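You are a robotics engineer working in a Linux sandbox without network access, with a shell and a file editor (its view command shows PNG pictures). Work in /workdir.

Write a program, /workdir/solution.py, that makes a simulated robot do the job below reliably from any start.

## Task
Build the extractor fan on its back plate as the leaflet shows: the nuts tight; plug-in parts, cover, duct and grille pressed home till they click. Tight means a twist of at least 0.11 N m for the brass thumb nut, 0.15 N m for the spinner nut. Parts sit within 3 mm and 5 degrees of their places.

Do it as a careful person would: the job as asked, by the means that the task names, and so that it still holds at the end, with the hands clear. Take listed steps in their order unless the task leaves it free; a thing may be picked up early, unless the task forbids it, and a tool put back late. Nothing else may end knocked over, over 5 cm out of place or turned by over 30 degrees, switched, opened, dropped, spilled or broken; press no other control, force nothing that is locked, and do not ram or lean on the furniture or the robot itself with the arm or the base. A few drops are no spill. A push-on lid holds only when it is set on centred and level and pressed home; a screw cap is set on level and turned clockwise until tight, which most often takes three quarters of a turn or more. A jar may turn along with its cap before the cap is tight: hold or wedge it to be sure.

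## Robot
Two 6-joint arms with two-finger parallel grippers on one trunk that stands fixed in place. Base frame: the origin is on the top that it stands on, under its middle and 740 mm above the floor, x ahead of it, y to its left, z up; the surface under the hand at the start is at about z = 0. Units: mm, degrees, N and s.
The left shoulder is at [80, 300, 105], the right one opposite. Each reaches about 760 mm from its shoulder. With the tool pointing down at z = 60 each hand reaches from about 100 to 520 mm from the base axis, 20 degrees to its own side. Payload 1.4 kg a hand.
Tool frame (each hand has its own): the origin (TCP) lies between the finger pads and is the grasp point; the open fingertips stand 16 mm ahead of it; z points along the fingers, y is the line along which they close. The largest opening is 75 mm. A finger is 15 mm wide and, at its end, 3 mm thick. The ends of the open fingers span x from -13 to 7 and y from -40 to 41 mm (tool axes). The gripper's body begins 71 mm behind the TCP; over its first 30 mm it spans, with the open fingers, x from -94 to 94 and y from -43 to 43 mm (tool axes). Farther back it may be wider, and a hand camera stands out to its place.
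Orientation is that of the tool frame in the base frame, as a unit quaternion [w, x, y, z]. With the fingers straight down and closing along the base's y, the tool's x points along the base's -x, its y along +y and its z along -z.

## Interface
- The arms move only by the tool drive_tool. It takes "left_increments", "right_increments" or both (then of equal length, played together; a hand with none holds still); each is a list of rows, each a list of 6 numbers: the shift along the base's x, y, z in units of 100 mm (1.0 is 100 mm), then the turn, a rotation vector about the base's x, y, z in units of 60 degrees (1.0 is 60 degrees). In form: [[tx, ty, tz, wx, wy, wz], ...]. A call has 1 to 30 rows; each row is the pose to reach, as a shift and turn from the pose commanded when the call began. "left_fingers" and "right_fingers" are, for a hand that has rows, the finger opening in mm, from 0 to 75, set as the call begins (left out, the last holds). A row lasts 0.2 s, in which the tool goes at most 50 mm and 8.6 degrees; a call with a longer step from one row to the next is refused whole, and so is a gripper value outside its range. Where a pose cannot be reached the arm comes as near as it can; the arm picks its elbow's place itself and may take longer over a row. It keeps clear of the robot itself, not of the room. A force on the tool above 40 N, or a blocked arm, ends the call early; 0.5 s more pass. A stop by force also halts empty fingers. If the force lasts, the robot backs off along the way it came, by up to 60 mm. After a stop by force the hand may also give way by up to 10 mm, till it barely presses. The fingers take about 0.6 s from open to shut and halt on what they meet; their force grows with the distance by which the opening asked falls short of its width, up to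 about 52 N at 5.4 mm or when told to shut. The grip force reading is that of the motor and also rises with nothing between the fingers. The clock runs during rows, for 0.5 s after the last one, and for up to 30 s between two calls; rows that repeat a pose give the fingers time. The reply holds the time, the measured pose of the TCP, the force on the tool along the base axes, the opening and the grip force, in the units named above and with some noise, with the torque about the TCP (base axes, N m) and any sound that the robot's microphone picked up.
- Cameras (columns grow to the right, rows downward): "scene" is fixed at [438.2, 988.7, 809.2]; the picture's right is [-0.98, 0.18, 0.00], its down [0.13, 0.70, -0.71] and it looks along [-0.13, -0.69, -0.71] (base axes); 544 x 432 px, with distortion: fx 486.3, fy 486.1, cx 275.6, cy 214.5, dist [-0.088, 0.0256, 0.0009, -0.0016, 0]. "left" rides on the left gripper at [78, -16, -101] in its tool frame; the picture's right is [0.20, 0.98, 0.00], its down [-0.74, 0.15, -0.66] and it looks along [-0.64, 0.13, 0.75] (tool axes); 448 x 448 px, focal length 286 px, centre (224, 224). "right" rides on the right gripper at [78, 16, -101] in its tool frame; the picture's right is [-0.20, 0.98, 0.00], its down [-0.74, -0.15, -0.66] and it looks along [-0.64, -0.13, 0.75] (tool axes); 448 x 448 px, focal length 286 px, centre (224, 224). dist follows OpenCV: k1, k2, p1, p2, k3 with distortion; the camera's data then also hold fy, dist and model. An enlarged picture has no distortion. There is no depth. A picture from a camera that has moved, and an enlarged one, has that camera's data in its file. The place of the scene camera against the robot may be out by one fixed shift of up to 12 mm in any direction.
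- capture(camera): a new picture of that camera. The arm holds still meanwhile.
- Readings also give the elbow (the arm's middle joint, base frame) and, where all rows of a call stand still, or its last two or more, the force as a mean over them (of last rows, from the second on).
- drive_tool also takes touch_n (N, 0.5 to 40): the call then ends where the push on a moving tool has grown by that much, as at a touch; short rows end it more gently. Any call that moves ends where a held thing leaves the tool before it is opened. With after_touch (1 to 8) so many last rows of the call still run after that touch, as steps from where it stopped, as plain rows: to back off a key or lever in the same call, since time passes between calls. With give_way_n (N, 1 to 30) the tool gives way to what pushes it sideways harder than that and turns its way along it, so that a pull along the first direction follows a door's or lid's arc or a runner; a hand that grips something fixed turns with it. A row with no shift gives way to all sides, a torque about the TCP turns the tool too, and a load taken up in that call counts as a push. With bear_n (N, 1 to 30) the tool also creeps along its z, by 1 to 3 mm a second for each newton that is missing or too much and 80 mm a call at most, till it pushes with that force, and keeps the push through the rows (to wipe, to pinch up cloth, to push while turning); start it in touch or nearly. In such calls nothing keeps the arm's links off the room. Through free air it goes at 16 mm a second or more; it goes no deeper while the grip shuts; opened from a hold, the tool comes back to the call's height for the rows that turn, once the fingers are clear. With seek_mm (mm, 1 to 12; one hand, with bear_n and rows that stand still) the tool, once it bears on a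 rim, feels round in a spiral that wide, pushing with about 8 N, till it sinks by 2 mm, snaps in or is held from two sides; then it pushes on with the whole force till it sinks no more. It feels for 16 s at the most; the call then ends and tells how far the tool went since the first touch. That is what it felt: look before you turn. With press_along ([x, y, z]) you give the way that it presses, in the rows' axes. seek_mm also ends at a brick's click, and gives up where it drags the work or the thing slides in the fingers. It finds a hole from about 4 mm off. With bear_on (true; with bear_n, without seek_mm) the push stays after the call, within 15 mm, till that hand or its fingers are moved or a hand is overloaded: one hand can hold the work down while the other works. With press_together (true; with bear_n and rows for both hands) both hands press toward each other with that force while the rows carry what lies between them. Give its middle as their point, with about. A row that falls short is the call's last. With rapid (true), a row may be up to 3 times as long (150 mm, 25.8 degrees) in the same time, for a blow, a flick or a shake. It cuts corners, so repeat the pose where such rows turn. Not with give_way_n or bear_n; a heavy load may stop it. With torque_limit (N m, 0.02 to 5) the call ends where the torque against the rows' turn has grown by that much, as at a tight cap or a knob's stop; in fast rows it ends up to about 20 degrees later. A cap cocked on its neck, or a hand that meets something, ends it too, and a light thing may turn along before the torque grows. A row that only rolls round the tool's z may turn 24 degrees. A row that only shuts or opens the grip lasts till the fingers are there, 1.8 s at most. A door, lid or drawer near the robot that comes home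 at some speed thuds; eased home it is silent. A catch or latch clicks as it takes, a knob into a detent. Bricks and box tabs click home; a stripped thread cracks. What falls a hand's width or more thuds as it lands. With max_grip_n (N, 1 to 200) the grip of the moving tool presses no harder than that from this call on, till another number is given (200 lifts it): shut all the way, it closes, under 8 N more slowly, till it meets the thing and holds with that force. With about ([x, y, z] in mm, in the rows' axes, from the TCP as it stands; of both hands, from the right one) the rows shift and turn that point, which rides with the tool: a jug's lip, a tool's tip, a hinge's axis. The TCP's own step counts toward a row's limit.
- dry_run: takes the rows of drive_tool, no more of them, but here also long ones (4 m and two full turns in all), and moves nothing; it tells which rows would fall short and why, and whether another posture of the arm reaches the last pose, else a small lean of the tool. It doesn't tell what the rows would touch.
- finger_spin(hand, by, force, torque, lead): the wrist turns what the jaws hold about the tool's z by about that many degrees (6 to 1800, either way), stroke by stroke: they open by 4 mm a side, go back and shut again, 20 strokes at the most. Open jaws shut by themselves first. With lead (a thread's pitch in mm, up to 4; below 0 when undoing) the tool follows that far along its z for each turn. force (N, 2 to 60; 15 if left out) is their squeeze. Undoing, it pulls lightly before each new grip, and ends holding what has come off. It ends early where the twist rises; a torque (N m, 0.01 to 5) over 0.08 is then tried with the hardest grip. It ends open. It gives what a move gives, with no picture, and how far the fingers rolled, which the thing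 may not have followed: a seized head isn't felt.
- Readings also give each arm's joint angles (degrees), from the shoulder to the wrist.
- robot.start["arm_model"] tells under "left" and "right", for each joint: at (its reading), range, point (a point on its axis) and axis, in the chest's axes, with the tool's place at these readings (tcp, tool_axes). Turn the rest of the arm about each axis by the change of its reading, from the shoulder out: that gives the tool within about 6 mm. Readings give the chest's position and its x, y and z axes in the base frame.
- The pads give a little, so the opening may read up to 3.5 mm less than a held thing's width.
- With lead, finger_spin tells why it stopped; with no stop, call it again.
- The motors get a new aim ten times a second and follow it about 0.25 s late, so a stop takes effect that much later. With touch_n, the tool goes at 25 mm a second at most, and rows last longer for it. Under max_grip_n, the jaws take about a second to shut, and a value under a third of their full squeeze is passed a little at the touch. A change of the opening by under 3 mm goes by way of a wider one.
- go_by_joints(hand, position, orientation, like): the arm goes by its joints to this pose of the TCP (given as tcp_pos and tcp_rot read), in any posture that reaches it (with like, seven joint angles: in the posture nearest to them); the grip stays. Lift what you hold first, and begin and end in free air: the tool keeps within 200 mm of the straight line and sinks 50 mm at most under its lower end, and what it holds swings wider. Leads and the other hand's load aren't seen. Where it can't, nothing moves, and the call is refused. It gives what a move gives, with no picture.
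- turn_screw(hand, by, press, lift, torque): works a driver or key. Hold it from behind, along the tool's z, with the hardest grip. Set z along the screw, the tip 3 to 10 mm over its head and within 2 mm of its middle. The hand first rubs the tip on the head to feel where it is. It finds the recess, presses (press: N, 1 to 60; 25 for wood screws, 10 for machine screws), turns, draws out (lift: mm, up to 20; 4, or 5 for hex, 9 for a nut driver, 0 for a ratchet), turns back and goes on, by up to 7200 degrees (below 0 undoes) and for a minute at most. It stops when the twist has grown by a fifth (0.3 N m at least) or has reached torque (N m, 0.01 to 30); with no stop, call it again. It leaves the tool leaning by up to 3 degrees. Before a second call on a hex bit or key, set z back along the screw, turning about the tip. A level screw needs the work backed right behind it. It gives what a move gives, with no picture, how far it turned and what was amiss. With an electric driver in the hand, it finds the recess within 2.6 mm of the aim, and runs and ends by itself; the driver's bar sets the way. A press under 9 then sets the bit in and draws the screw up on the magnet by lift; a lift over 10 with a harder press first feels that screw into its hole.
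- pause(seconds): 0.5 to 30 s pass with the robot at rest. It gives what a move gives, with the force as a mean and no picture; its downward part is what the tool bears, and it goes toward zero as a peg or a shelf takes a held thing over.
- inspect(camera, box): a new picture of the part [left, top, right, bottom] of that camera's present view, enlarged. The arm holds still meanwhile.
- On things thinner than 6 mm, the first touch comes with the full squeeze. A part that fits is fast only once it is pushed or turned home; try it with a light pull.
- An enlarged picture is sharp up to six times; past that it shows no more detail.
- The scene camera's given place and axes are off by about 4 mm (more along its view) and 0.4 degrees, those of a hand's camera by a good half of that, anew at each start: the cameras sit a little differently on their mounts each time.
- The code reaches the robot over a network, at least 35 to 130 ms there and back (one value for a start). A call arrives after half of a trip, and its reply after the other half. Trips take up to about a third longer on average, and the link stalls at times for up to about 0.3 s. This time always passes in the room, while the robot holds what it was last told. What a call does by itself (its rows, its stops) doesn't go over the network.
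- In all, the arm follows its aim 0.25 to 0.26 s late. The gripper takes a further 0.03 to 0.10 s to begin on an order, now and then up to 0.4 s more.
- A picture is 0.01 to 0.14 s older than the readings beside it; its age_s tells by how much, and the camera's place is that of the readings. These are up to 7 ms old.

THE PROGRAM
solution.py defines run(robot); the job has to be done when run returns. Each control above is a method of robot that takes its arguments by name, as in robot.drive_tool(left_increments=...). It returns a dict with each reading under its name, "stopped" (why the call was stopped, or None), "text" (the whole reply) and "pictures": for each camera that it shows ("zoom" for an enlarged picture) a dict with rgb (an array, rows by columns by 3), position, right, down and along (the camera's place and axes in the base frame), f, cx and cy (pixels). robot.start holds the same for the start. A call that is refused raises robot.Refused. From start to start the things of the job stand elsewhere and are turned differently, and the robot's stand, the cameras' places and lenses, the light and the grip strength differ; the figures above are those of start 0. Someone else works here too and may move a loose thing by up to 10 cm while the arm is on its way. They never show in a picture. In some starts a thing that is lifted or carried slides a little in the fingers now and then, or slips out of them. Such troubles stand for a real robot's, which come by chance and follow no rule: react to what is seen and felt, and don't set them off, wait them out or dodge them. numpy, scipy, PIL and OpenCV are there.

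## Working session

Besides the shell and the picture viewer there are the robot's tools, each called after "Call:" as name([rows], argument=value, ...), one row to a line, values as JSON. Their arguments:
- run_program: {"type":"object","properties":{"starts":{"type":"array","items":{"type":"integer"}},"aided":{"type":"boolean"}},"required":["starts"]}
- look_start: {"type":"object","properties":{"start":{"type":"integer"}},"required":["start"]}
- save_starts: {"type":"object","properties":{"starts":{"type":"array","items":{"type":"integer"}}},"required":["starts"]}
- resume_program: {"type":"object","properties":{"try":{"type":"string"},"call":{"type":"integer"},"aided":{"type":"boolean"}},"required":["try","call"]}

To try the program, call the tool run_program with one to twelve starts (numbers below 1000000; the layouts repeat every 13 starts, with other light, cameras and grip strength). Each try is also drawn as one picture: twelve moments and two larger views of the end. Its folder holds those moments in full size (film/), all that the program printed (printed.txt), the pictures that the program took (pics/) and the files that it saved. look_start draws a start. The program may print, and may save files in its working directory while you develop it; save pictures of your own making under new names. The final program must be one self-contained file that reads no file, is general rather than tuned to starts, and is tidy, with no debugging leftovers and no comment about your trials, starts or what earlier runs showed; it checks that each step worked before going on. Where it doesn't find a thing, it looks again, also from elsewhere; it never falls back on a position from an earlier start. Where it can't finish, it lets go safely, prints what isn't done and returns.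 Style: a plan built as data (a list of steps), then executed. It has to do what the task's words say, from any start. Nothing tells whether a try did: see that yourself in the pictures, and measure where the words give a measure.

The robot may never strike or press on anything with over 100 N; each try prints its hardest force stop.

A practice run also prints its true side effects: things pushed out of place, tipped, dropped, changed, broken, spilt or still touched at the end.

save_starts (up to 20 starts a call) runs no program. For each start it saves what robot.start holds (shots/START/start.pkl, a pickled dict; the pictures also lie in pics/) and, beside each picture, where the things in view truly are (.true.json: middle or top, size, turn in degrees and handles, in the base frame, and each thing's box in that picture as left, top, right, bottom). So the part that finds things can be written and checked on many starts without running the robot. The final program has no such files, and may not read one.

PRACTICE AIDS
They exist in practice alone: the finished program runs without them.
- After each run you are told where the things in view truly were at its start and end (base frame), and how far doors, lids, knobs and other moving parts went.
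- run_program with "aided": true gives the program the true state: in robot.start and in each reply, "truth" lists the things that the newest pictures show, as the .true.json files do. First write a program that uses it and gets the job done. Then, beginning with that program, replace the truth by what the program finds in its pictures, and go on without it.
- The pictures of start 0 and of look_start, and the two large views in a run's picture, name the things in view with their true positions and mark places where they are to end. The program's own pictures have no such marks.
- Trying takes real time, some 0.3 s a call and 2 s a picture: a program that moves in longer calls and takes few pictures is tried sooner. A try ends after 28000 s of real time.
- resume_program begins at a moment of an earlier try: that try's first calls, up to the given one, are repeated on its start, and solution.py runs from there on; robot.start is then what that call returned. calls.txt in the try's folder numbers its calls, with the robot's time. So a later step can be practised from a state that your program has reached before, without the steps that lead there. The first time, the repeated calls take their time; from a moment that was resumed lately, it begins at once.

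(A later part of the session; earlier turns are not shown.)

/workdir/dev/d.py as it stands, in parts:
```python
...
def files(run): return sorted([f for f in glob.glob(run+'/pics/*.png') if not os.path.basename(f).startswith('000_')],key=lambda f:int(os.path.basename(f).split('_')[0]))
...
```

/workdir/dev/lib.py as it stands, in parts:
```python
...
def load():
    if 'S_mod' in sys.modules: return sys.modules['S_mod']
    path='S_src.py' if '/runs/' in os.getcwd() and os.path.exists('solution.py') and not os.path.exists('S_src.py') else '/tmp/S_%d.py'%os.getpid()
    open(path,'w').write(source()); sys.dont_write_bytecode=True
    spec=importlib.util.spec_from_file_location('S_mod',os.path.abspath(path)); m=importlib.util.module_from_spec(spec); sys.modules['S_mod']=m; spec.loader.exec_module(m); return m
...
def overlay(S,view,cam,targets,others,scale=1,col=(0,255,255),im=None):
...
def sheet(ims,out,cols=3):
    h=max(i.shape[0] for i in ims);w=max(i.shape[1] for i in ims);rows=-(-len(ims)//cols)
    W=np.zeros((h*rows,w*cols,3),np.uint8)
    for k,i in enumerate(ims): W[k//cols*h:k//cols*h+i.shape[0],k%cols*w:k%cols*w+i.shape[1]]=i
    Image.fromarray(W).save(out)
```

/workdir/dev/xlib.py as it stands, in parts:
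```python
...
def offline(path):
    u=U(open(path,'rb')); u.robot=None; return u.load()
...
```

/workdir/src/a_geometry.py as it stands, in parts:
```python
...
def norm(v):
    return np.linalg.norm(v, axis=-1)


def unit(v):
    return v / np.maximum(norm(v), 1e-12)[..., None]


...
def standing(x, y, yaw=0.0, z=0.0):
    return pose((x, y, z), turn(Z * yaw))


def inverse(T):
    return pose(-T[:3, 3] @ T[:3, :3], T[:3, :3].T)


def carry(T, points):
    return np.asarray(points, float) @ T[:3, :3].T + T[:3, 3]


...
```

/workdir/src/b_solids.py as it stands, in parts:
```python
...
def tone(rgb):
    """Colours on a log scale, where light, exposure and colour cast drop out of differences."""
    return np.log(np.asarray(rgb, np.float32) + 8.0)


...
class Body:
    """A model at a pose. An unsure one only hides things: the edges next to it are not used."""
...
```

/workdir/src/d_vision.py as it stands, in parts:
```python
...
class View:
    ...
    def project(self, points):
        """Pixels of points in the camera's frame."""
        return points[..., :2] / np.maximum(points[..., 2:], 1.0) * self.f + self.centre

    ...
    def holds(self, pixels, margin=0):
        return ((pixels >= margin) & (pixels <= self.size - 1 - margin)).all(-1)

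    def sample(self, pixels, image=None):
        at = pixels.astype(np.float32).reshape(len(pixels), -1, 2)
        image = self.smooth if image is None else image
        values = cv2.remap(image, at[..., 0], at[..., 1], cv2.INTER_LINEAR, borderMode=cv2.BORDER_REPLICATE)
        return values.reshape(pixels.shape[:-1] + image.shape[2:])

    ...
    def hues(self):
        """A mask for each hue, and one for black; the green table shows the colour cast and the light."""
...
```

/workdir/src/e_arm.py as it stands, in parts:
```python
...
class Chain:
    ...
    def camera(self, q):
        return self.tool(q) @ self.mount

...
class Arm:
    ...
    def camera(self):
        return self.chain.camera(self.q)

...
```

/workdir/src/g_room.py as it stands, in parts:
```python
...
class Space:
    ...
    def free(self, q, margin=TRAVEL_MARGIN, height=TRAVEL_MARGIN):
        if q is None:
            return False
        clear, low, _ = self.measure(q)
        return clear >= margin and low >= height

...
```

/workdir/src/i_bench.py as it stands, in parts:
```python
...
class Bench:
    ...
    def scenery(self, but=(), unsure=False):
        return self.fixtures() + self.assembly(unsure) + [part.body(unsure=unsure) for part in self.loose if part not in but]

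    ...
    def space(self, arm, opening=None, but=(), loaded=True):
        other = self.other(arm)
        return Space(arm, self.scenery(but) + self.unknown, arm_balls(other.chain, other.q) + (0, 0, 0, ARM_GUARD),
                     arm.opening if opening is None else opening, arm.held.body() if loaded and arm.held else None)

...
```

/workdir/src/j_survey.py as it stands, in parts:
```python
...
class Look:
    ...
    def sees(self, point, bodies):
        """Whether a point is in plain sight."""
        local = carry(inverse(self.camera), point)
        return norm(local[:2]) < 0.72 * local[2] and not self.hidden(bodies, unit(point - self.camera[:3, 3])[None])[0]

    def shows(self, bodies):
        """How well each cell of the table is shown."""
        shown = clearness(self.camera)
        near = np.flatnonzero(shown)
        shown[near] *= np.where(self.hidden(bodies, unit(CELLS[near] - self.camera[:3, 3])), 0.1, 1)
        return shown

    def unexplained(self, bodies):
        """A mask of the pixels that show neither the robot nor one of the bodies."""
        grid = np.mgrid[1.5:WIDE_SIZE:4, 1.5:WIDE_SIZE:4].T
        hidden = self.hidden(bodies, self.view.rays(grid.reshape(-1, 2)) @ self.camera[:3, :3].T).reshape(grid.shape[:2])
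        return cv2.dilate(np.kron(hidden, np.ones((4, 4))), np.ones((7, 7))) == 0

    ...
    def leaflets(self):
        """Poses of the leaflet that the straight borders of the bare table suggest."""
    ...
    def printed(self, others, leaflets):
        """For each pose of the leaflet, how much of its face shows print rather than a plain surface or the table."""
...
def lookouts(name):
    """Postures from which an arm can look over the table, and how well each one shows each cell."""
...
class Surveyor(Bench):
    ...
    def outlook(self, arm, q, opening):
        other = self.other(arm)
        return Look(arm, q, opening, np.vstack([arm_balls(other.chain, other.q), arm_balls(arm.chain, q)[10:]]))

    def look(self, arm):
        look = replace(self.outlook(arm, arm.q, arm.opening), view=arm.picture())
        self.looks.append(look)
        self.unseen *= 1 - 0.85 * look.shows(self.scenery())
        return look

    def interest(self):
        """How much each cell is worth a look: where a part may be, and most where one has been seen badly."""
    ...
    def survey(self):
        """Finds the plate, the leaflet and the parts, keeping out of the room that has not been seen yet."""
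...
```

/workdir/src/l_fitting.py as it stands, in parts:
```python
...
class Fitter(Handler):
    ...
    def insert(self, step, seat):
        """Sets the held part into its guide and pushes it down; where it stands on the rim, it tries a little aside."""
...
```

```bash
cd /workdir; grep -l "left the tool" runs/*/log.txt; echo; grep -c "held w" runs/04*/log.txt | tr '\n' ' '; echo; grep -h "WATCH" runs/04*/log.txt | awk '{ if ($0 !~ /moved \[0\. 0\. 0\. 0\. 0\. 0\.\]/) print }' | cut -c1-150 | head -40; grep -v "    look\|stroke" runs/044_start45/log.txt | sed -n '/STEP 7/,/STEP 8/p' | cut -c1-190 | sed -n 14,60p
```

```text
runs/034_start0/log.txt
runs/034_start1/log.txt
runs/034_start4/log.txt
runs/034_start5/log.txt
runs/034_start9/log.txt
runs/035_start6/log.txt
runs/044_start38/log.txt
runs/044_start45/log.txt
runs/044_start47/log.txt

runs/040_start26/log.txt:7 runs/040_start27/log.txt:8 runs/040_start28/log.txt:3 runs/040_start29/log.txt:7 runs/040_start30/log.txt:24 runs/040_start31/log.txt:20 runs/040_start32/log.txt:18 runs/040_start33/log.txt:15 runs/040_start34/log.txt:17 runs/040_start35/log.txt:11 runs/040_start36/log.txt:3 runs/040_start37/log.txt:17 runs/043_start30/log.txt:19 runs/044_start38/log.txt:8 runs/044_start39/log.txt:17 runs/044_start40/log.txt:2 runs/044_start41/log.txt:19 runs/044_start42/log.txt:36 runs/044_start44/log.txt:19 runs/044_start45/log.txt:20 runs/044_start46/log.txt:25 runs/044_start47/log.txt:19 runs/044_start48/log.txt:33 runs/044_start49/log.txt:29 runs/044_start50/log.txt:17 
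  604    WATCH m 0.27 best 0.58 moved [ 1.8 -0.6 -3.3 -0.3  2.8  0.1] d032
 1409    WATCH m 0.36 best 0.82 moved [ 1.6  0.1  2.1 -0.1 -0.6 -0.1] d071
 1831    WATCH m 0.05 best 0.96 moved [10.1  0.3  3.2 -0.2  5.7  0.1] d097
 2041    WATCH m 0.10 best 0.79 moved [-6.  -1.3  2.8  3.6  3.1 -0.4] d118
 2138    WATCH m 0.20 best 0.78 moved [ 0.2 -0.6  2.   1.8  4.5 -0.2] d124
 2234    WATCH m 0.06 best 0.79 moved [-3.7 -1.3  3.2  4.   6.1 -0.5] d130
 1346    WATCH m 0.47 best 0.77 moved [-0.3 -0.2 -2.4  0.1 -2.4  0. ] d069
 1352    WATCH m 0.51 best 0.76 moved [ 2.4 -0.7 -1.5  0.1 -0.3  0. ] d072
 1361    WATCH m 0.52 best 0.90 moved [ 3.3 -0.6 -1.6  0.2 -0.9  0.3] d074
 1387    WATCH m 0.55 best 0.93 moved [ 2.8 -0.8 -1.8  0.1 -0.7  0. ] d077
 1429    WATCH m 0.62 best 0.93 moved [-0.1  0.1  0.4  0.2  0.   0.1] d080
 1457    WATCH m 0.58 best 0.95 moved [ 3.4 -0.7 -1.8  0.2 -0.7  0.3] d082
 1465    WATCH m 0.53 best 0.95 moved [-3.8  0.7  2.4  0.3  0.3 -0.1] d084
 1492    WATCH m 0.55 best 0.93 moved [ 0.7  0.  -0.2  0.2  0.7  0.1] d086
 1562    WATCH m 0.57 best 0.94 moved [ 3.9 -1.  -2.6  0.   0.3  0.1] d091
 1568    WATCH m 0.56 best 0.93 moved [ 2.9 -0.8 -2.3  0.   0.3 -0.1] d093
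 1586    WATCH m 0.42 best 0.66 moved [-8.1  2.2  6.1  0.5 -0.5  0.1] d095
 1628    WATCH m 0.12 best 0.81 moved [ 1.9 -0.7 -4.1  0.1 -2.1 -0.1] d100
 1631    WATCH m 0.48 best 0.92 moved [ 3.  -0.9 -1.9  0.  -0.2  0. ] d102
 1641    WATCH m 0.55 best 0.95 moved [ 3.8 -0.7 -1.7  0.2 -1.2  0.4] d104
 1667    WATCH m 0.59 best 0.93 moved [-2.3  0.4  1.3  0.2  0.2  0. ] d107
 1693    WATCH m 0.21 best 0.95 moved [ 4.9 -0.8 -2.3  0.1 -0.2  0.5] d109
 1700    WATCH m 0.55 best 0.92 moved [ 0.8 -0.4 -0.9  0.   0.4 -0.1] d111
 1716    WATCH m 0.59 best 0.95 moved [-1.   0.3  1.   0.2 -0.7  0.1] d113
 1760    WATCH m 0.59 best 0.95 moved [-0.6  0.1  0.5  0.1 -0.5  0.1] d118
 1815    WATCH m 0.42 best 0.67 moved [-6.2  1.5  4.   0.2  0.   0. ] d123
 1172    WATCH m 0.07 best 1.00 moved [-1.3  0.   0.8  0.   0.3  0. ] d054
 1297    WATCH m 0.25 best 0.45 moved [ 6.5 -1.2 -1.1  0.  14.1  0. ] d071
 1302    WATCH m 0.24 best 0.60 moved [  2.4  -1.9   2.8   0.1 -10.1  -0.1] d073
 1403    WATCH m 0.20 best 0.48 moved [ 5.7 -1.8 -1.5 -0.1 -6.5  0. ] d087
 1421    WATCH m 0.13 best 0.40 moved [-4.4  0.8 -2.2  0.1 -4.7  0. ] d092
 1428    WATCH m 0.13 best 0.60 moved [ 0.8  0.8 -9.   0.   4.5  0. ] d094
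 1433    WATCH m 0.21 best 0.43 moved [ 1.4 -0.8  8.7 -0.2  5.3  0.1] d096
 1400    WATCH m 0.53 best 0.86 moved [ 1.5 -0.2 -1.5 -0.2  0.5 -0.4] d068
 1409    WATCH m 0.45 best 0.81 moved [ 0.5  0.1  0.7  0.1 -1.4  0.3] d070
 1434    WATCH m 0.37 best 0.87 moved [ 0.6 -0.1 -1.3 -0.1  3.3 -0.2] d072
 1439    WATCH m 0.42 best 0.85 moved [ 0.7 -0.1 -0.4  0.1 -0.2  0.2] d074
 1243    WATCH m 0.51 best 0.73 moved [ 2.5 -0.3 -1.7 -0.1 -0.3  0. ] d065
 1247    WATCH m 0.47 best 0.89 moved [-1.3  0.1  3.1 -0.1 -3.  -0.3] d067
 1266    WATCH m 0.59 best 0.82 moved [ 0.4 -0.1 -1.8 -0.1  1.4  0.1] d069
 1103 PRINT Trying again: the damp sensor has slipped out of the fingers.
 1104 STEP 7 damp sensor
 1108     notice pic 96 + damp sensor(377,-25|0.85) -
 1108   pick left damp sensor [377. -25.] tilt 0 skew 0
 1121    loose damp sensor m 1.00 75 moved [-0.7  1.6 -1.7  0.   0.1  0. ] d046
 1126     trim 2 pulses, off [-0.3 -0.2  2.1  0.1  0.2  0. ]
 1132    held w 18.8 m 0.99 off [-0.2  0.4  1.1  0.2  0.4 -0.1] d047
 1138    sight m 0.92 739 jump [-1.6  1.1 -0.5] held 0.97 rel [-3.1  0.8 17.7] lean [-0.1  0. ] yaw 0.1 d048
 1141    sight m 0.90 715 jump [-0.2 -0.2  0. ] held 0.97 rel [-0.8 -0.8 12.9] lean [0.1 0.2] yaw 0.1 d049
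 1150     trim 8 pulses, off [ 1.  -0.5  4.9 -0.3 -1.3  0. ]
 1150    sight m 0.93 715 jump [-0.6 -0.7  0. ] held 0.94 rel [ 0.2 -1.6 11.3] lean [0.3 1.4] yaw 0.1 d050
 1156     trim 5 pulses, off [ 1.3 -0.6  5.2 -0.5 -1.3  0.1]
 1160    push to 0 4 N -> rel [0.5 0.3 4.3] F [-0.5, 0.8, 8.4] catches 0 w 18.8
 1162    push to 0 8 N -> rel [0.5 0.5 3.4] F [-0.7, 0.4, 12.6] catches 0 w 18.8
 1164    push to 0 12 N -> rel [1.  0.3 2.7] F [-2.0, 1.2, 16.3] catches 0 w 18.8
 1165    sight m 0.91 637 jump [ 0.3  0.2 -0.2] held 0.88 rel [0.2 0.5 5.8] lean [0.  0.1] yaw 0.1 d051
 1169    sight m 0.91 666 jump [-0.6 -0.6  0.4] held 0.97 rel [0.5 1.3 8.8] lean [-0.1 -0.2] yaw 0.1 d052
 1178     trim 8 pulses, off [ 0.7 -0.6  3.8 -0.4 -0.2  0.1] droop [0. 0. 0. 0. 0. 0.]
 1178    sight m 0.91 681 jump [0.2 0.1 0. ] held 0.95 rel [-0.9  0.3 10.1] lean [0.3 0.2] yaw 0.0 d053
 1180     trim 2 pulses, off [ 0.7 -0.7  3.9 -0.3 -0.3  0.1] droop [0. 0. 0. 0. 0. 0.]
 1184    push to 0 4 N -> rel [0.2 1.1 4. ] F [3.7, -2.7, 13.0] catches 0 w 18.8
 1186    push to 0 8 N -> rel [0.7 1.1 3.4] F [3.7, -2.2, 15.7] catches 0 w 18.8
 1188    push to 0 12 N -> rel [0.6 1.  2.7] F [2.6, -1.4, 19.9] catches 0 w 18.8
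 1190    sight m 0.92 646 jump [ 0.   0.  -0.1] held 0.96 rel [-0.2  1.7  5.6] lean [ 0.  -0.4] yaw 0.1 d054
 1194    sight m 0.92 673 jump [-0.3  0.1  0.2] held 0.96 rel [-0.3  0.8  9.2] lean [ 0.  -0.3] yaw 0.1 d055
 1196     trim 2 pulses, off [ 0.4 -0.4  2.3  0.3 -0.2  0. ] droop [0. 0. 0. 0. 0. 0.]
 1196    sight m 0.90 683 jump [ 0.1 -0.5 -0.2] held 0.96 rel [ 0.3 -1.   8.8] lean [-0.3  0.2] yaw 0.0 d056
 1199     trim 2 pulses, off [ 0.4 -0.3  2.6  0.2 -0.2  0. ] droop [0. 0. 0. 0. 0. 0.]
 1203    push to 0 4 N -> rel [ 0.9 -0.8 -1.8] F [3.9, -2.2, 7.7] catches 0 w 18.8
 1205    push to 0 8 N -> rel [ 1.2 -0.6 -3.2] F [-0.5, 1.1, 9.9] catches 0 w 18.8
 1206    push to 0 12 N -> rel [ 1.  -0.5 -3.7] F [0.9, -0.6, 15.4] catches 0 w 18.8
 1208    sight m 0.91 646 jump [-0.1 -0.1 -0.1] held 1.00 rel [ 0.4 -0.2 -1.3] lean [-0.4 -0.2] yaw 0.0 d057
 1232    press_on [ 96.4 -33.1  60. ] catches 0
 1238 TROUBLE Trouble('the damp sensor does not click home') ['install', 'latch']
 1238 PRINT Trying again: the damp sensor does not click home.
 1240   put_down left damp sensor
 1251     trim 1 pulses, off [ 0.6  0.1  7.4 -1.  -0.8 -0.1]
 1259    put at [199.  83.]
 1259 STEP 7 damp sensor
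 1259   pick left damp sensor [199.  83.] tilt 0 skew 0
 1261    loose damp sensor m 0.96 75 moved [ 1.  -0.4 -1.1  0.   0.2  1.8] d058
 1269     trim 4 pulses, off [ 0.  -0.8  2.  -0.3 -0.3 -0.3]
 1275    held w 19.2 m 1.00 off [-0.3  0.2 -0.7  0.2 -0.1 -0.3] d059
 1281    WATCH m 0.66 best 0.70 moved [0. 0. 0. 0. 0. 0.] d060
 1281    sight m 0.91 724 jump [-1.7  1.  -0.5] held 0.66 rel [-2.3  0.8 19.9] lean [-0.2  0.1] yaw -0.7 d061
 1284    sight m 0.91 697 jump [-0.2 -0.3  0. ] held 0.99 rel [ 0.9 -0.8 13. ] lean [0.  0.2] yaw 0.1 d062
 1289     trim 5 pulses, off [ 0.4 -0.5  2.6 -0.4 -0.3  0.1]
```

```bash
cd /workdir; ls runs/044_start45 runs/044_start45/film | head -40; cat runs/044_start45/printed.txt | head -30; python - <<'E'
import json
for t in json.load(open('/workdir/shots/0/pics/000_scene.true.json'))['things']: print(t)
E
```

```text
runs/044_start45:
S_src.py
calls.txt
d
film
film.png
lags.txt
log.txt
pics
printed.txt
pulses.txt
s00.state
s01.state
s02.state
s03.state
s04.state
s05.state
s06.state
s08.state
s09.state
s10.state
s11.state
s12.state
s13.state
s14.state
skip07.state
solution.py
survey.state

runs/044_start45/film:
00_0s.png
01_64s.png
02_123s.png
03_210s.png
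04_335s.png
05_527s.png
06_733s.png
07_955s.png
08_1176s.png
09_1447s.png
Trying again: the damp sensor is not where it was.
Trying again: the damp sensor has slipped out of the fingers.
Trying again: the damp sensor does not click home.
Trying again: the damp sensor does not click home.
Trying again: the damp sensor does not click home.
SKIPPED damp sensor
{'name': 'motor grommet', 'centre': [252.0, 352.0, 5.0], 'size': [16.0, 16.0, 10.0], 'yaw': 73.0, 'tilt': 0, 'foot_top_z': [0.0, 10.0], 'box': [304, 254, 312, 262]}
{'name': 'motor grommet', 'centre': [400.0, 339.0, 5.0], 'size': [16.0, 16.0, 10.0], 'yaw': 39.0, 'tilt': 0, 'foot_top_z': [0.0, 10.0], 'box': [234, 259, 242, 267]}
{'name': 'motor grommet', 'centre': [610.0, 436.0, 5.0], 'size': [16.0, 16.0, 10.0], 'yaw': 153.0, 'tilt': 0, 'foot_top_z': [0.0, 10.0], 'box': [131, 311, 141, 321]}
{'name': 'fan motor', 'centre': [245.0, 52.0, 39.0], 'size': [94.0, 84.0, 78.0], 'yaw': 40.0, 'tilt': 0, 'foot_top_z': [0.0, 78.0], 'box': [262, 142, 299, 175]}
{'name': 'impeller', 'centre': [316.0, -96.0, 15.0], 'size': [107.0, 104.0, 30.0], 'yaw': -38.0, 'tilt': 0, 'foot_top_z': [0.0, 30.0], 'box': [231, 123, 269, 150]}
{'name': 'brass thumb nut', 'centre': [526.0, 67.0, 11.0], 'size': [17.0, 17.0, 22.0], 'yaw': 112.0, 'tilt': 0, 'foot_top_z': [0.0, 22.0], 'box': [170, 178, 177, 188]}
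{'name': 'brass thumb nut', 'centre': [150.0, 112.0, 11.0], 'size': [17.0, 17.0, 22.0], 'yaw': 102.0, 'tilt': 0, 'foot_top_z': [0.0, 22.0], 'box': [323, 172, 331, 182]}
{'name': 'brass thumb nut', 'centre': [346.0, 296.0, 11.0], 'size': [17.0, 17.0, 22.0], 'yaw': 115.0, 'tilt': 0, 'foot_top_z': [0.0, 22.0], 'box': [256, 237, 265, 248]}
{'name': 'spinner nut', 'centre': [192.0, -131.0, 10.0], 'size': [26.0, 26.0, 20.0], 'yaw': 129.0, 'tilt': 0, 'foot_top_z': [0.0, 20.0], 'box': [287, 120, 296, 130]}
{'name': 'motor capacitor', 'centre': [82.0, 89.0, 16.0], 'size': [18.0, 18.0, 32.0], 'yaw': 66.0, 'tilt': 0, 'foot_top_z': [0.0, 32.0], 'box': [347, 160, 355, 174]}
{'name': 'timer module', 'centre': [209.0, 194.0, 15.0], 'size': [28.0, 16.0, 30.0], 'yaw': -62.0, 'tilt': 0, 'foot_top_z': [0.0, 30.0], 'box': [305, 192, 318, 210]}
{'name': 'damp sensor', 'centre': [187.0, -57.0, 13.0], 'size': [20.0, 18.0, 26.0], 'yaw': 21.0, 'tilt': 0, 'foot_top_z': [0.0, 26.0], 'box': [293, 132, 304, 145]}
{'name': 'wiring cover', 'centre': [306.0, -297.0, 21.0], 'size': [44.0, 126.0, 42.0], 'yaw': -86.0, 'tilt': 0, 'foot_top_z': [0.0, 42.0]}
{'name': 'fan duct', 'centre': [641.0, 231.0, 46.0], 'size': [125.0, 125.0, 92.0], 'yaw': -76.0, 'tilt': 0, 'foot_top_z': [0.0, 92.0], 'box': [85, 192, 153, 264]}
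{'name': 'fan grille', 'centre': [456.0, 463.0, 12.0], 'size': [125.0, 125.0, 24.0], 'yaw': -57.0, 'tilt': 0, 'foot_top_z': [0.0, 24.0], 'box': [184, 289, 249, 345]}
{'name': 'fan leaflet', 'centre': [657.0, -66.0, 133.0], 'size': [420.0, 193.0, 265.0], 'yaw': -135.0, 'tilt': 0, 'foot_top_z': [0.0, 265.0], 'box': [3, 30, 187, 221]}
```

```bash
cd /workdir; python dev/d.py 044_start45 44 45 46 47 48 57 58 59 -r
```

```text
(no output)
```

View /tmp/d.png

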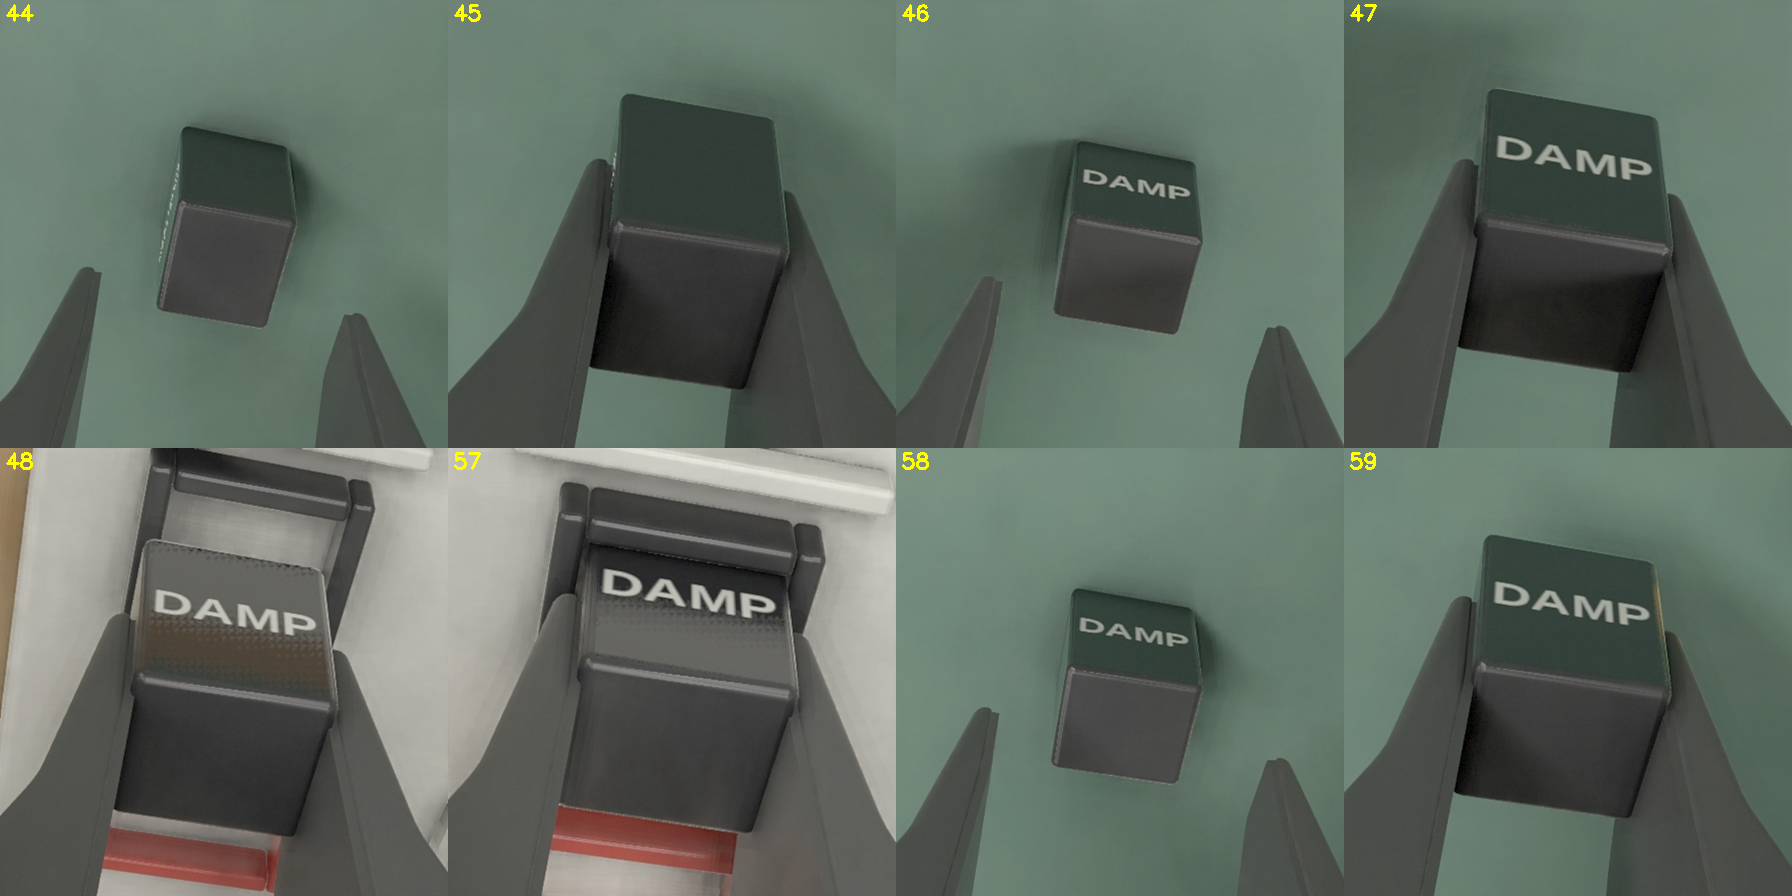

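```bash
cd /workdir; cat > /tmp/t.py <<'E'
import sys,glob; sys.path.insert(0,'/workdir/dev')
from xlib import *
b=offline('runs/044_start40/survey.state')
g=np.array([549,569,5.]); k=np.argmin(norm(CELLS-g)); print(CELLS[k],b.unseen[k],b.interest()[k],np.sort(b.interest())[::-1][:10])
P,shown=lookouts('left'); sp=b.space(b.left); n=0
for q,s in zip(P,shown):
    L=b.outlook(b.left,q,10)
    if L.sees(g,b.scenery()): n+=1; print(np.round(L.camera[:3,3]),round(s[k],2),round(L.shows(b.scenery())[k],2),sp.free(q,30,100))
print(n,len(P))
E
python /tmp/t.py | tail -40; grep "look left\|notice\|STEP\|loose" runs/044_start40/log.txt | tail -75 | cut -c1-150 | awk '{printf "%s;", $0} END {print ""}' | sed 's/  */ /g'
```

```text
[540. 570.  10.] 0.6055169979872942 0.4311404086907259 [0.68 0.62 0.61 0.44 0.43 0.43 0.42 0.39 0.38 0.37]
[483. 449. 264.] 1.0 0.1 True
[459. 435. 341.] 0.8 0.08 True
[430. 317. 265.] 0.78 0.08 True
[442. 322. 250.] 0.0 0.0 True
[508. 338. 264.] 0.87 0.87 True
[481. 331. 261.] 0.85 0.85 True
[457. 325. 251.] 0.0 0.0 True
[481. 331. 341.] 0.67 0.67 True
[457. 324. 331.] 0.67 0.07 True
[422. 224. 264.] 0.57 0.57 True
[395. 224. 261.] 0.55 0.06 True
[395. 224. 341.] 0.41 0.04 True
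[503. 224. 264.] 0.0 0.0 True
[414. 225. 230.] 0.54 0.05 True
[399. 225. 205.] 0.38 0.04 True
[414. 225. 309.] 0.5 0.05 True
[398. 225. 285.] 0.53 0.05 True
[403. 134. 249.] 0.37 0.0 True
[383. 139. 309.] 0.0 0.03 True
19 1200
 26 look left pic 2 [143. 171. 248.]; 42 look left pic 3 [170. 326. 280.]; 55 look left pic 4 [136. 279. 252.]; 69 look left pic 5 [199. 348. 258.]; 132 look left pic 11 [283. 452. 226.]; 138 look left pic 12 [112. 385. 210.]; 149 look left pic 13 [137. 201. 238.]; 149 notice pic 1 + damp sensor(159,-55|0.75) impeller(449,59|0.75) spinner nut(161,35|0.51) motor(305,25|0.49) thumb nut(141,273|0.40) grommet(1; 149 notice pic 2 + timer(348,133|0.82) thumb nut(387,432|0.56) thumb nut(372,491|0.46) duct(459,529|0.32) -; 149 notice pic 3 + grommet(502,351|0.77) -; 149 notice pic 9 + grille(178,550|0.35) -; 174 notice pic 14 + capacitor(488,-125|0.72) cover(659,-26|0.62) -; 174 loose motor m 0.57 694 moved [ 0.3 -1. -1.3 -0.3 -0.3 -0.2] d001; 181 loose motor m 0.61 565 moved [ 0. -0.7 -0.9 -0.1 -0.1 -0.3] d002; 193 look left pic 19 [204. 377. 250.]; 198 look left pic 20 [421. 416. 250.]; 205 look left pic 21 [216. 538. 265.]; 224 look left pic 23 [291. 635. 255.]; 249 look left pic 26 [353. 555. 242.]; 262 look left pic 28 [383. 176. 245.]; 268 look left pic 29 [384. 432. 241.]; 292 look left pic 32 [133. 449. 242.]; 302 look left pic 34 [313. 512. 242.]; 310 look left pic 35 [102. 90. 266.]; 310 STEP 0 grommet; 320 loose grommet m 1.00 70 moved [0.2 2. 0.3 0. 0. 0. ] d003; 320 look left pic 37 [106. 189. 132.]; 354 STEP 1 grommet; 360 loose grommet m 0.99 67 moved [-1.4 -0.1 -1.8 0. 0. -0.1] d009; 360 look left pic 48 [424. 334. 140.]; 407 STEP 2 grommet; 426 look left pic 59 [155. 162. 243.]; 444 look left pic 62 [205. 117. 240.]; 452 look left pic 63 [351.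 554. 321.]; 467 look left pic 65 [237. 578. 256.]; 511 look left pic 71 [178. 407. 252.]; 522 look left pic 73 [478. 333. 257.]; 529 look left pic 74 [305. -39. 337.]; 538 look left pic 75 [198. 473. 267.]; 561 look left pic 77 [ 51. -3. 205.]; 574 look left pic 79 [377. 198. 240.]; 580 look left pic 80 [359. 441. 243.]; 597 look left pic 83 [424. 417. 246.]; 628 look left pic 86 [118. -31. 238.]; 636 look left pic 87 [471. 277. 252.];
```

```bash
cd /workdir; cat > /tmp/t.py <<'E'
import sys,glob; sys.path.insert(0,'/workdir/dev')
from xlib import *
import d as D
F=D.files('runs/044_start40'); ims=[np.array(lib.Image.open(F[k-1]).convert('RGB')) for k in (20,29,73,83,87,63)]
lib.sheet(ims,'/tmp/d.png',3)
E
python /tmp/t.py
```

```text
(no output)
```

View /tmp/d.png

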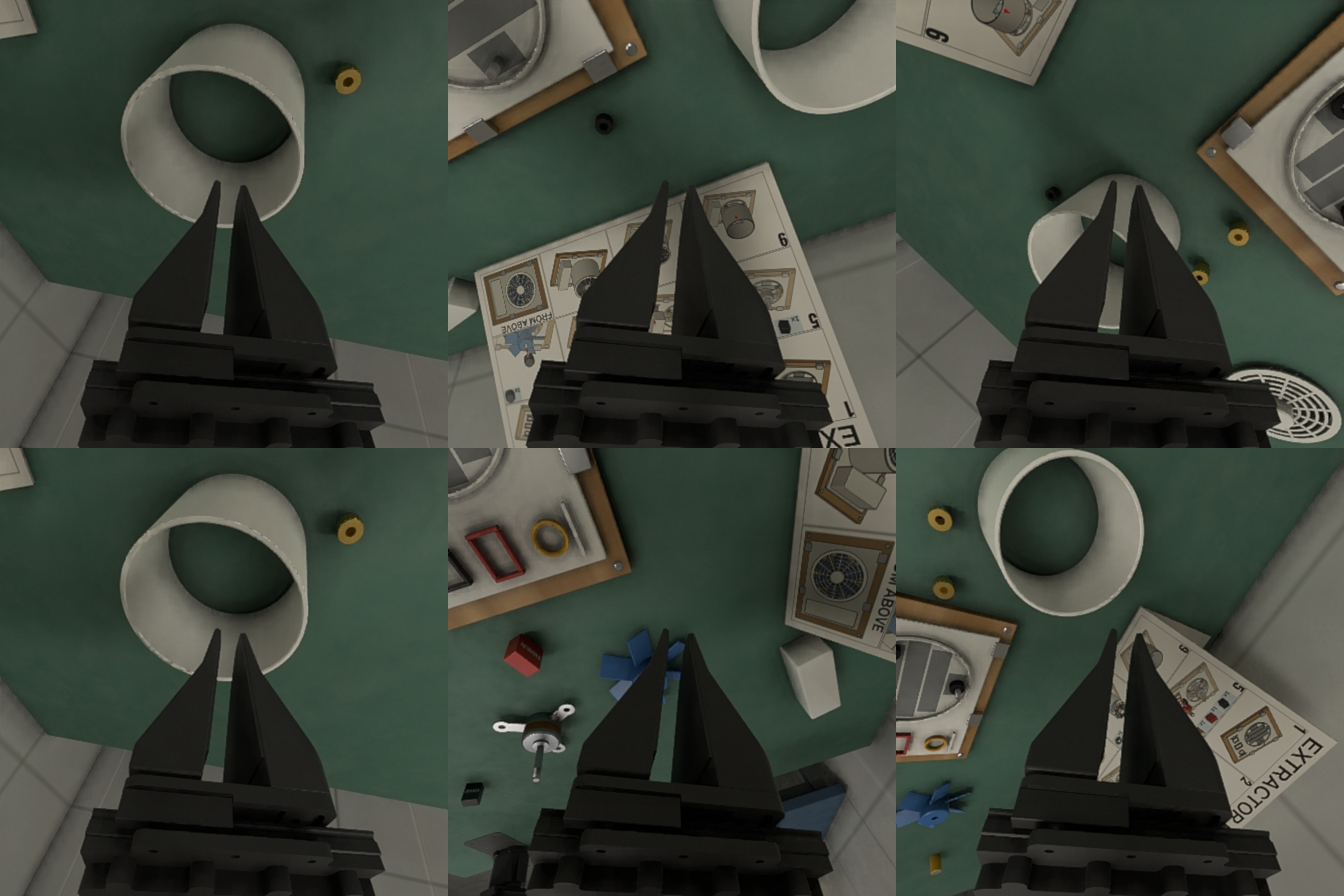

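```bash
cd /workdir; cat > /tmp/t.py <<'E'
import sys,glob; sys.path.insert(0,'/workdir/dev')
from xlib import *
import d as D
b=offline('runs/044_start38/survey.state'); F=D.files('runs/044_start38')
print([l.view.no if hasattr(l.view,'no') else None for l in b.looks])
true=standing(600,-76,-134); wrong=b.leaflet; b.leaflet=None
ims=[]
for l in b.looks:
    c=[T for T in l.leaflets()]
    m=l.printed(b.scenery(unsure=True),[true,wrong])
    best=min(c,key=lambda T:norm(gap(T,true))) if c else None
    print(l.arm.name,np.round(l.camera[:3,3]),m,len(c),None if best is None else np.round(gap(best,true)))
    im=lib.overlay(S,l.view,l.camera,[Body(LEAFLET,true)],[l.hand]); im=lib.overlay(S,l.view,l.camera,[Body(LEAFLET,wrong)],[l.hand],col=(255,0,0),im=im); ims.append(im)
lib.sheet(ims,'/tmp/d.png',4)
E
python /tmp/t.py; grep "look" runs/044_start38/log.txt | head -20
```

```text
[None, None, None, None, None, None, None, None, None, None, None, None]
left [293. 323. 293.] [0.48 0.03] 22 [-2.  3.  0.  0.  0.  1.]
right [147. 141. 230.] [0.48 0.88] 30 [-0.  5.  0.  0.  0.  0.]
right [163.  52. 215.] [0.36 0.72] 22 [ 2.  6.  0.  0.  0. -0.]
right [346.  26. 324.] [0.15 0.32] 26 [ 1.  5.  0.  0.  0. -0.]
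right [ 447. -111.  229.] [ 0.   -0.03] 22 [ 103. -106.    0.    0.    0.  -89.]
left [272.  27. 232.] [0.04 0.  ] 26 [ 1.  7.  0.  0.  0. -0.]
left [309. 235. 266.] [0.3  0.41] 26 [16. 21.  0.  0.  0.  0.]
left [222. 260. 280.] [0.11 0.18] 28 [-5.  2.  0.  0.  0.  2.]
left [285. 334. 247.] [0. 0.] 16 [ 153. -497.    0.    0.    0.  -64.]
right [ 230. -278.  237.] [0.17 0.19] 14 [-7. -5.  0.  0.  0. -0.]
left [418. 315. 224.] [0. 0.] 16 [  33. -303.    0.    0.    0.   42.]
left [  -3. -129.  255.] [0.01 0.  ] 26 [ 102.   28.    0.   -0.   -0. -120.]
   18     look right pic 1 [ 226. -205.  239.]
   37     look left pic 2 [173. 237. 257.]
   51     look left pic 3 [198. 154. 265.]
   63     look left pic 4 [296. 323. 293.]
   82     look right pic 5 [151. 137. 236.]
   89     look right pic 6 [165.  50. 217.]
   97     look right pic 7 [346.  26. 322.]
  108     look right pic 8 [ 448. -111.  230.]
  122     look left pic 9 [273.  27. 231.]
  128     look left pic 10 [308. 235. 267.]
  134     look left pic 11 [222. 260. 281.]
  159     look left pic 12 [285. 334. 247.]
  163     look right pic 13 [ 230. -278.  237.]
  169     look left pic 14 [418. 315. 224.]
  178     look left pic 15 [  -3. -129.  255.]
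  178 SURVEY 12 looks 11 sightings; plate [424.3 168.6] -135.0 leaflet (array([751.2,   5.6]), np.float64(164.5)) capa(473,-6|0.77) cove(174,-188|0.83) damp(98,24|0.76) duct(720,273|0.88) gril(606,440|0.92) grom(230,198|0.97) grom(139,-36|0.91) grom(385,328|0.82) impe(315,-68|0.87) moto(222,91|0.53) spin(376,433|0.75) thum(511,277|0.81) thum(173,136|0.80) thum(533,97|0.67) time(97,-115|0.87)
  188     look left pic 17 [131. 214. 130.]
  244     look left pic 28 [310. 294. 144.]
  303     look left pic 39 [109.  40. 141.]
  358     look left pic 50 [150. 129. 177.]
```

View /tmp/d.png

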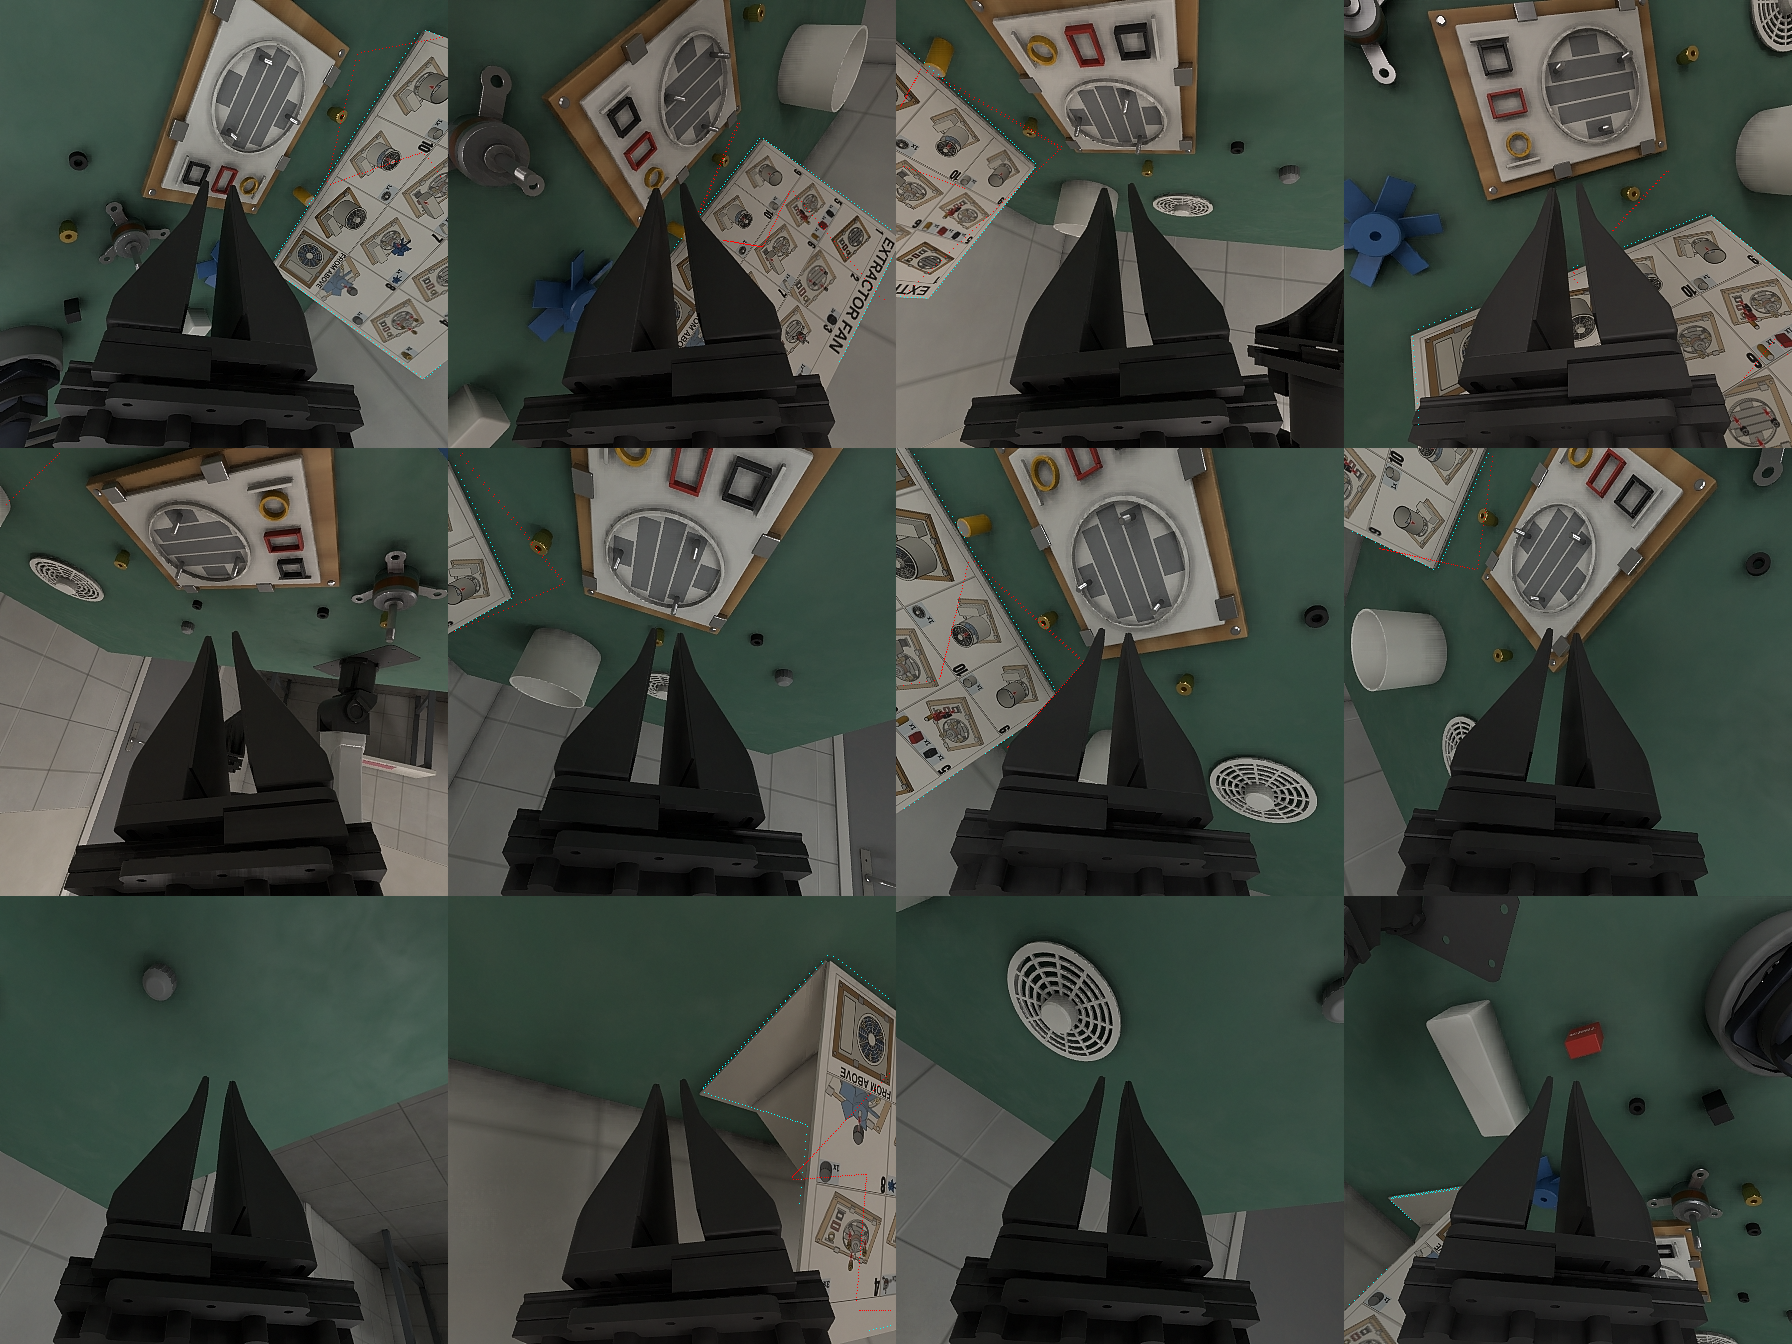

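```bash
cd /workdir; cat > /tmp/t.py <<'E'
import sys,glob; sys.path.insert(0,'/workdir/dev')
from xlib import *
TR={l:next(t for t in json.load(open(f'shots/{l}/pics/000_scene.true.json'))['things'] if 'leaflet' in t['name']) for l in range(13)}
def printed(self,others,leaflets):
    blue = tone(self.view.smooth[..., 2])
    busy = cv2.blur(abs(blue - cv2.blur(blue, (7, 7))), (15, 15)) > 0.03
    evidence = np.where(self.view.hues["table"], -2, np.where(busy, 1, -0.5)) * self.unexplained(others)
    seen=inverse(self.camera) @ np.array(leaflets)
    local = np.array([carry(T, LEAFLET_FACE) for T in seen])
    pixels = self.view.project(local)
    n=seen[:,:3,:3]@unit(np.array([0,-265,151.5]))
    share=np.maximum(0,-(local*n[:,None]).sum(-1))/norm(local)**3*300**2
    v=self.view.sample(pixels, evidence.astype(np.float32)) * self.view.holds(pixels) * (local[..., 2] > 20)
    return (v*share).mean(1),v.mean(1)
for f in sorted(glob.glob('runs/04*/survey.state')):
    k=int(f.split('start')[1].split('/')[0]); t=TR[k%13]; true=standing(*t['centre'][:2],t['yaw'])
    try: b=offline(f)
    except Exception as e: print(f,e); continue
    b.leaflet=None; b.loose=[]
    L=[T for look in b.looks for T in look.leaflets() if 450<T[0,3]<950]
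    M=sum(np.array(printed(l,b.scenery(unsure=True),L)) for l in b.looks)
    err=np.array([[norm(gap(T,true)[:3]),norm(gap(T,true)[3:])] for T in L]); bad=(err[:,0]>35)|(err[:,1]>8)
    print(f[5:16],len(L),' | '.join('best %.2f err %s worst-wrong %.2f %s'%(m.max(),np.round(err[m.argmax()]),m[bad].max(),np.round(err[bad][m[bad].argmax()])) for m in M))
E
python /tmp/t.py
```

```text
Traceback (most recent call last):
  File "/tmp/t.py", line 3, in <module>
    TR={l:next(t for t in json.load(open(f'shots/{l}/pics/000_scene.true.json'))['things'] if 'leaflet' in t['name']) for l in range(13)}
          ~~~~^^^^^^^^^^^^^^^^^^^^^^^^^^^^^^^^^^^^^^^^^^^^^^^^^^^^^^^^^^^^^^^^^^^^^^^^^^^^^^^^^^^^^^^^^^^^^^^^^^^^^^^
StopIteration
```

```bash
cd /workdir; sed -i "s|^TR=.*|TR={l:next((t for f in glob.glob(f'shots/{l}/pics/*.true.json') for t in json.load(open(f))['things'] if 'leaflet' in t['name']),dict(centre=[706,187],yaw=-91)) for l in range(13)}|" /tmp/t.py; python /tmp/t.py
```

```text
040_start26 184 best 0.59 err [4. 0.] worst-wrong 0.46 [63.  0.] | best 2.20 err [5. 0.] worst-wrong 1.67 [63.  0.]
040_start27 108 best 0.18 err [6. 1.] worst-wrong 0.08 [163.  90.] | best 0.71 err [6. 1.] worst-wrong 0.44 [163.  90.]
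040_start28 87 best 0.18 err [1. 1.] worst-wrong 0.15 [37.  1.] | best 0.86 err [1. 1.] worst-wrong 0.77 [37.  1.]
040_start29 153 best 0.74 err [4. 0.] worst-wrong 0.57 [49.  2.] | best 2.52 err [4. 0.] worst-wrong 2.22 [120.  73.]
040_start30 151 best 0.49 err [5. 0.] worst-wrong 0.28 [86. 17.] | best 1.96 err [5. 0.] worst-wrong 1.52 [172.  86.]
040_start31 183 best 0.63 err [2. 1.] worst-wrong 0.43 [128.   1.] | best 2.22 err [2. 1.] worst-wrong 2.16 [162.  92.]
040_start32 187 best 0.84 err [0. 0.] worst-wrong 0.74 [37.  0.] | best 3.01 err [4. 0.] worst-wrong 2.54 [37.  0.]
040_start33 155 best 0.00 err [835. 173.] worst-wrong 0.00 [835. 173.] | best 0.00 err [835. 173.] worst-wrong 0.00 [835. 173.]
040_start34 169 best 0.73 err [6. 0.] worst-wrong 0.53 [74.  0.] | best 3.35 err [6. 0.] worst-wrong 2.31 [74.  0.]
040_start35 160 best 0.74 err [1. 1.] worst-wrong 0.65 [36.  0.] | best 2.41 err [2. 1.] worst-wrong 2.22 [52. 77.]
040_start36 150 best 0.53 err [6. 0.] worst-wrong 0.45 [52.  1.] | best 2.01 err [6. 0.] worst-wrong 1.65 [161. 115.]
040_start37 210 best 0.64 err [3. 1.] worst-wrong 0.47 [62.  1.] | best 2.34 err [3. 1.] worst-wrong 1.63 [29. 32.]
043_start30 176 best 0.77 err [2. 1.] worst-wrong 0.55 [67.  0.] | best 3.02 err [2. 1.] worst-wrong 1.84 [58.  0.]
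044_start38 163 best 0.75 err [6. 0.] worst-wrong 0.54 [68.  2.] | best 2.71 err [172.  62.] worst-wrong 2.71 [172.  62.]
044_start39 109 best 0.49 err [11.  0.] worst-wrong 0.40 [29. 11.] | best 1.75 err [11.  0.] worst-wrong 1.59 [29. 11.]
044_start40 139 best 0.39 err [2. 1.] worst-wrong 0.20 [71. 32.] | best 1.46 err [165.  89.] worst-wrong 1.46 [165.  89.]
044_start41 94 best 0.39 err [7. 0.] worst-wrong 0.38 [38.  1.] | best 1.51 err [7. 0.] worst-wrong 1.49 [38.  1.]
044_start42 166 best 0.76 err [7. 0.] worst-wrong 0.61 [43.  1.] | best 2.32 err [7. 0.] worst-wrong 2.26 [104.  75.]
044_start44 195 best 0.81 err [3. 1.] worst-wrong 0.64 [64.  1.] | best 2.90 err [3. 1.] worst-wrong 2.43 [193.  92.]
044_start45 174 best 0.98 err [2. 0.] worst-wrong 0.84 [49.  1.] | best 3.53 err [6. 0.] worst-wrong 2.83 [49.  1.]
044_start46 164 best 0.64 err [4. 0.] worst-wrong 0.55 [54.  5.] | best 2.16 err [4. 0.] worst-wrong 1.98 [41. 82.]
044_start47 153 best 0.54 err [2. 0.] worst-wrong 0.29 [71.  0.] | best 2.10 err [8. 1.] worst-wrong 1.54 [50. 82.]
044_start48 169 best 0.67 err [1. 0.] worst-wrong 0.54 [56.  0.] | best 2.23 err [1. 0.] worst-wrong 1.92 [49. 81.]
044_start49 174 best 0.54 err [3. 0.] worst-wrong 0.44 [51.  1.] | best 2.08 err [3. 0.] worst-wrong 1.57 [51.  1.]
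044_start50 188 best 0.55 err [5. 1.] worst-wrong 0.39 [61.  1.] | best 1.95 err [10.  0.] worst-wrong 1.30 [61.  1.]
```

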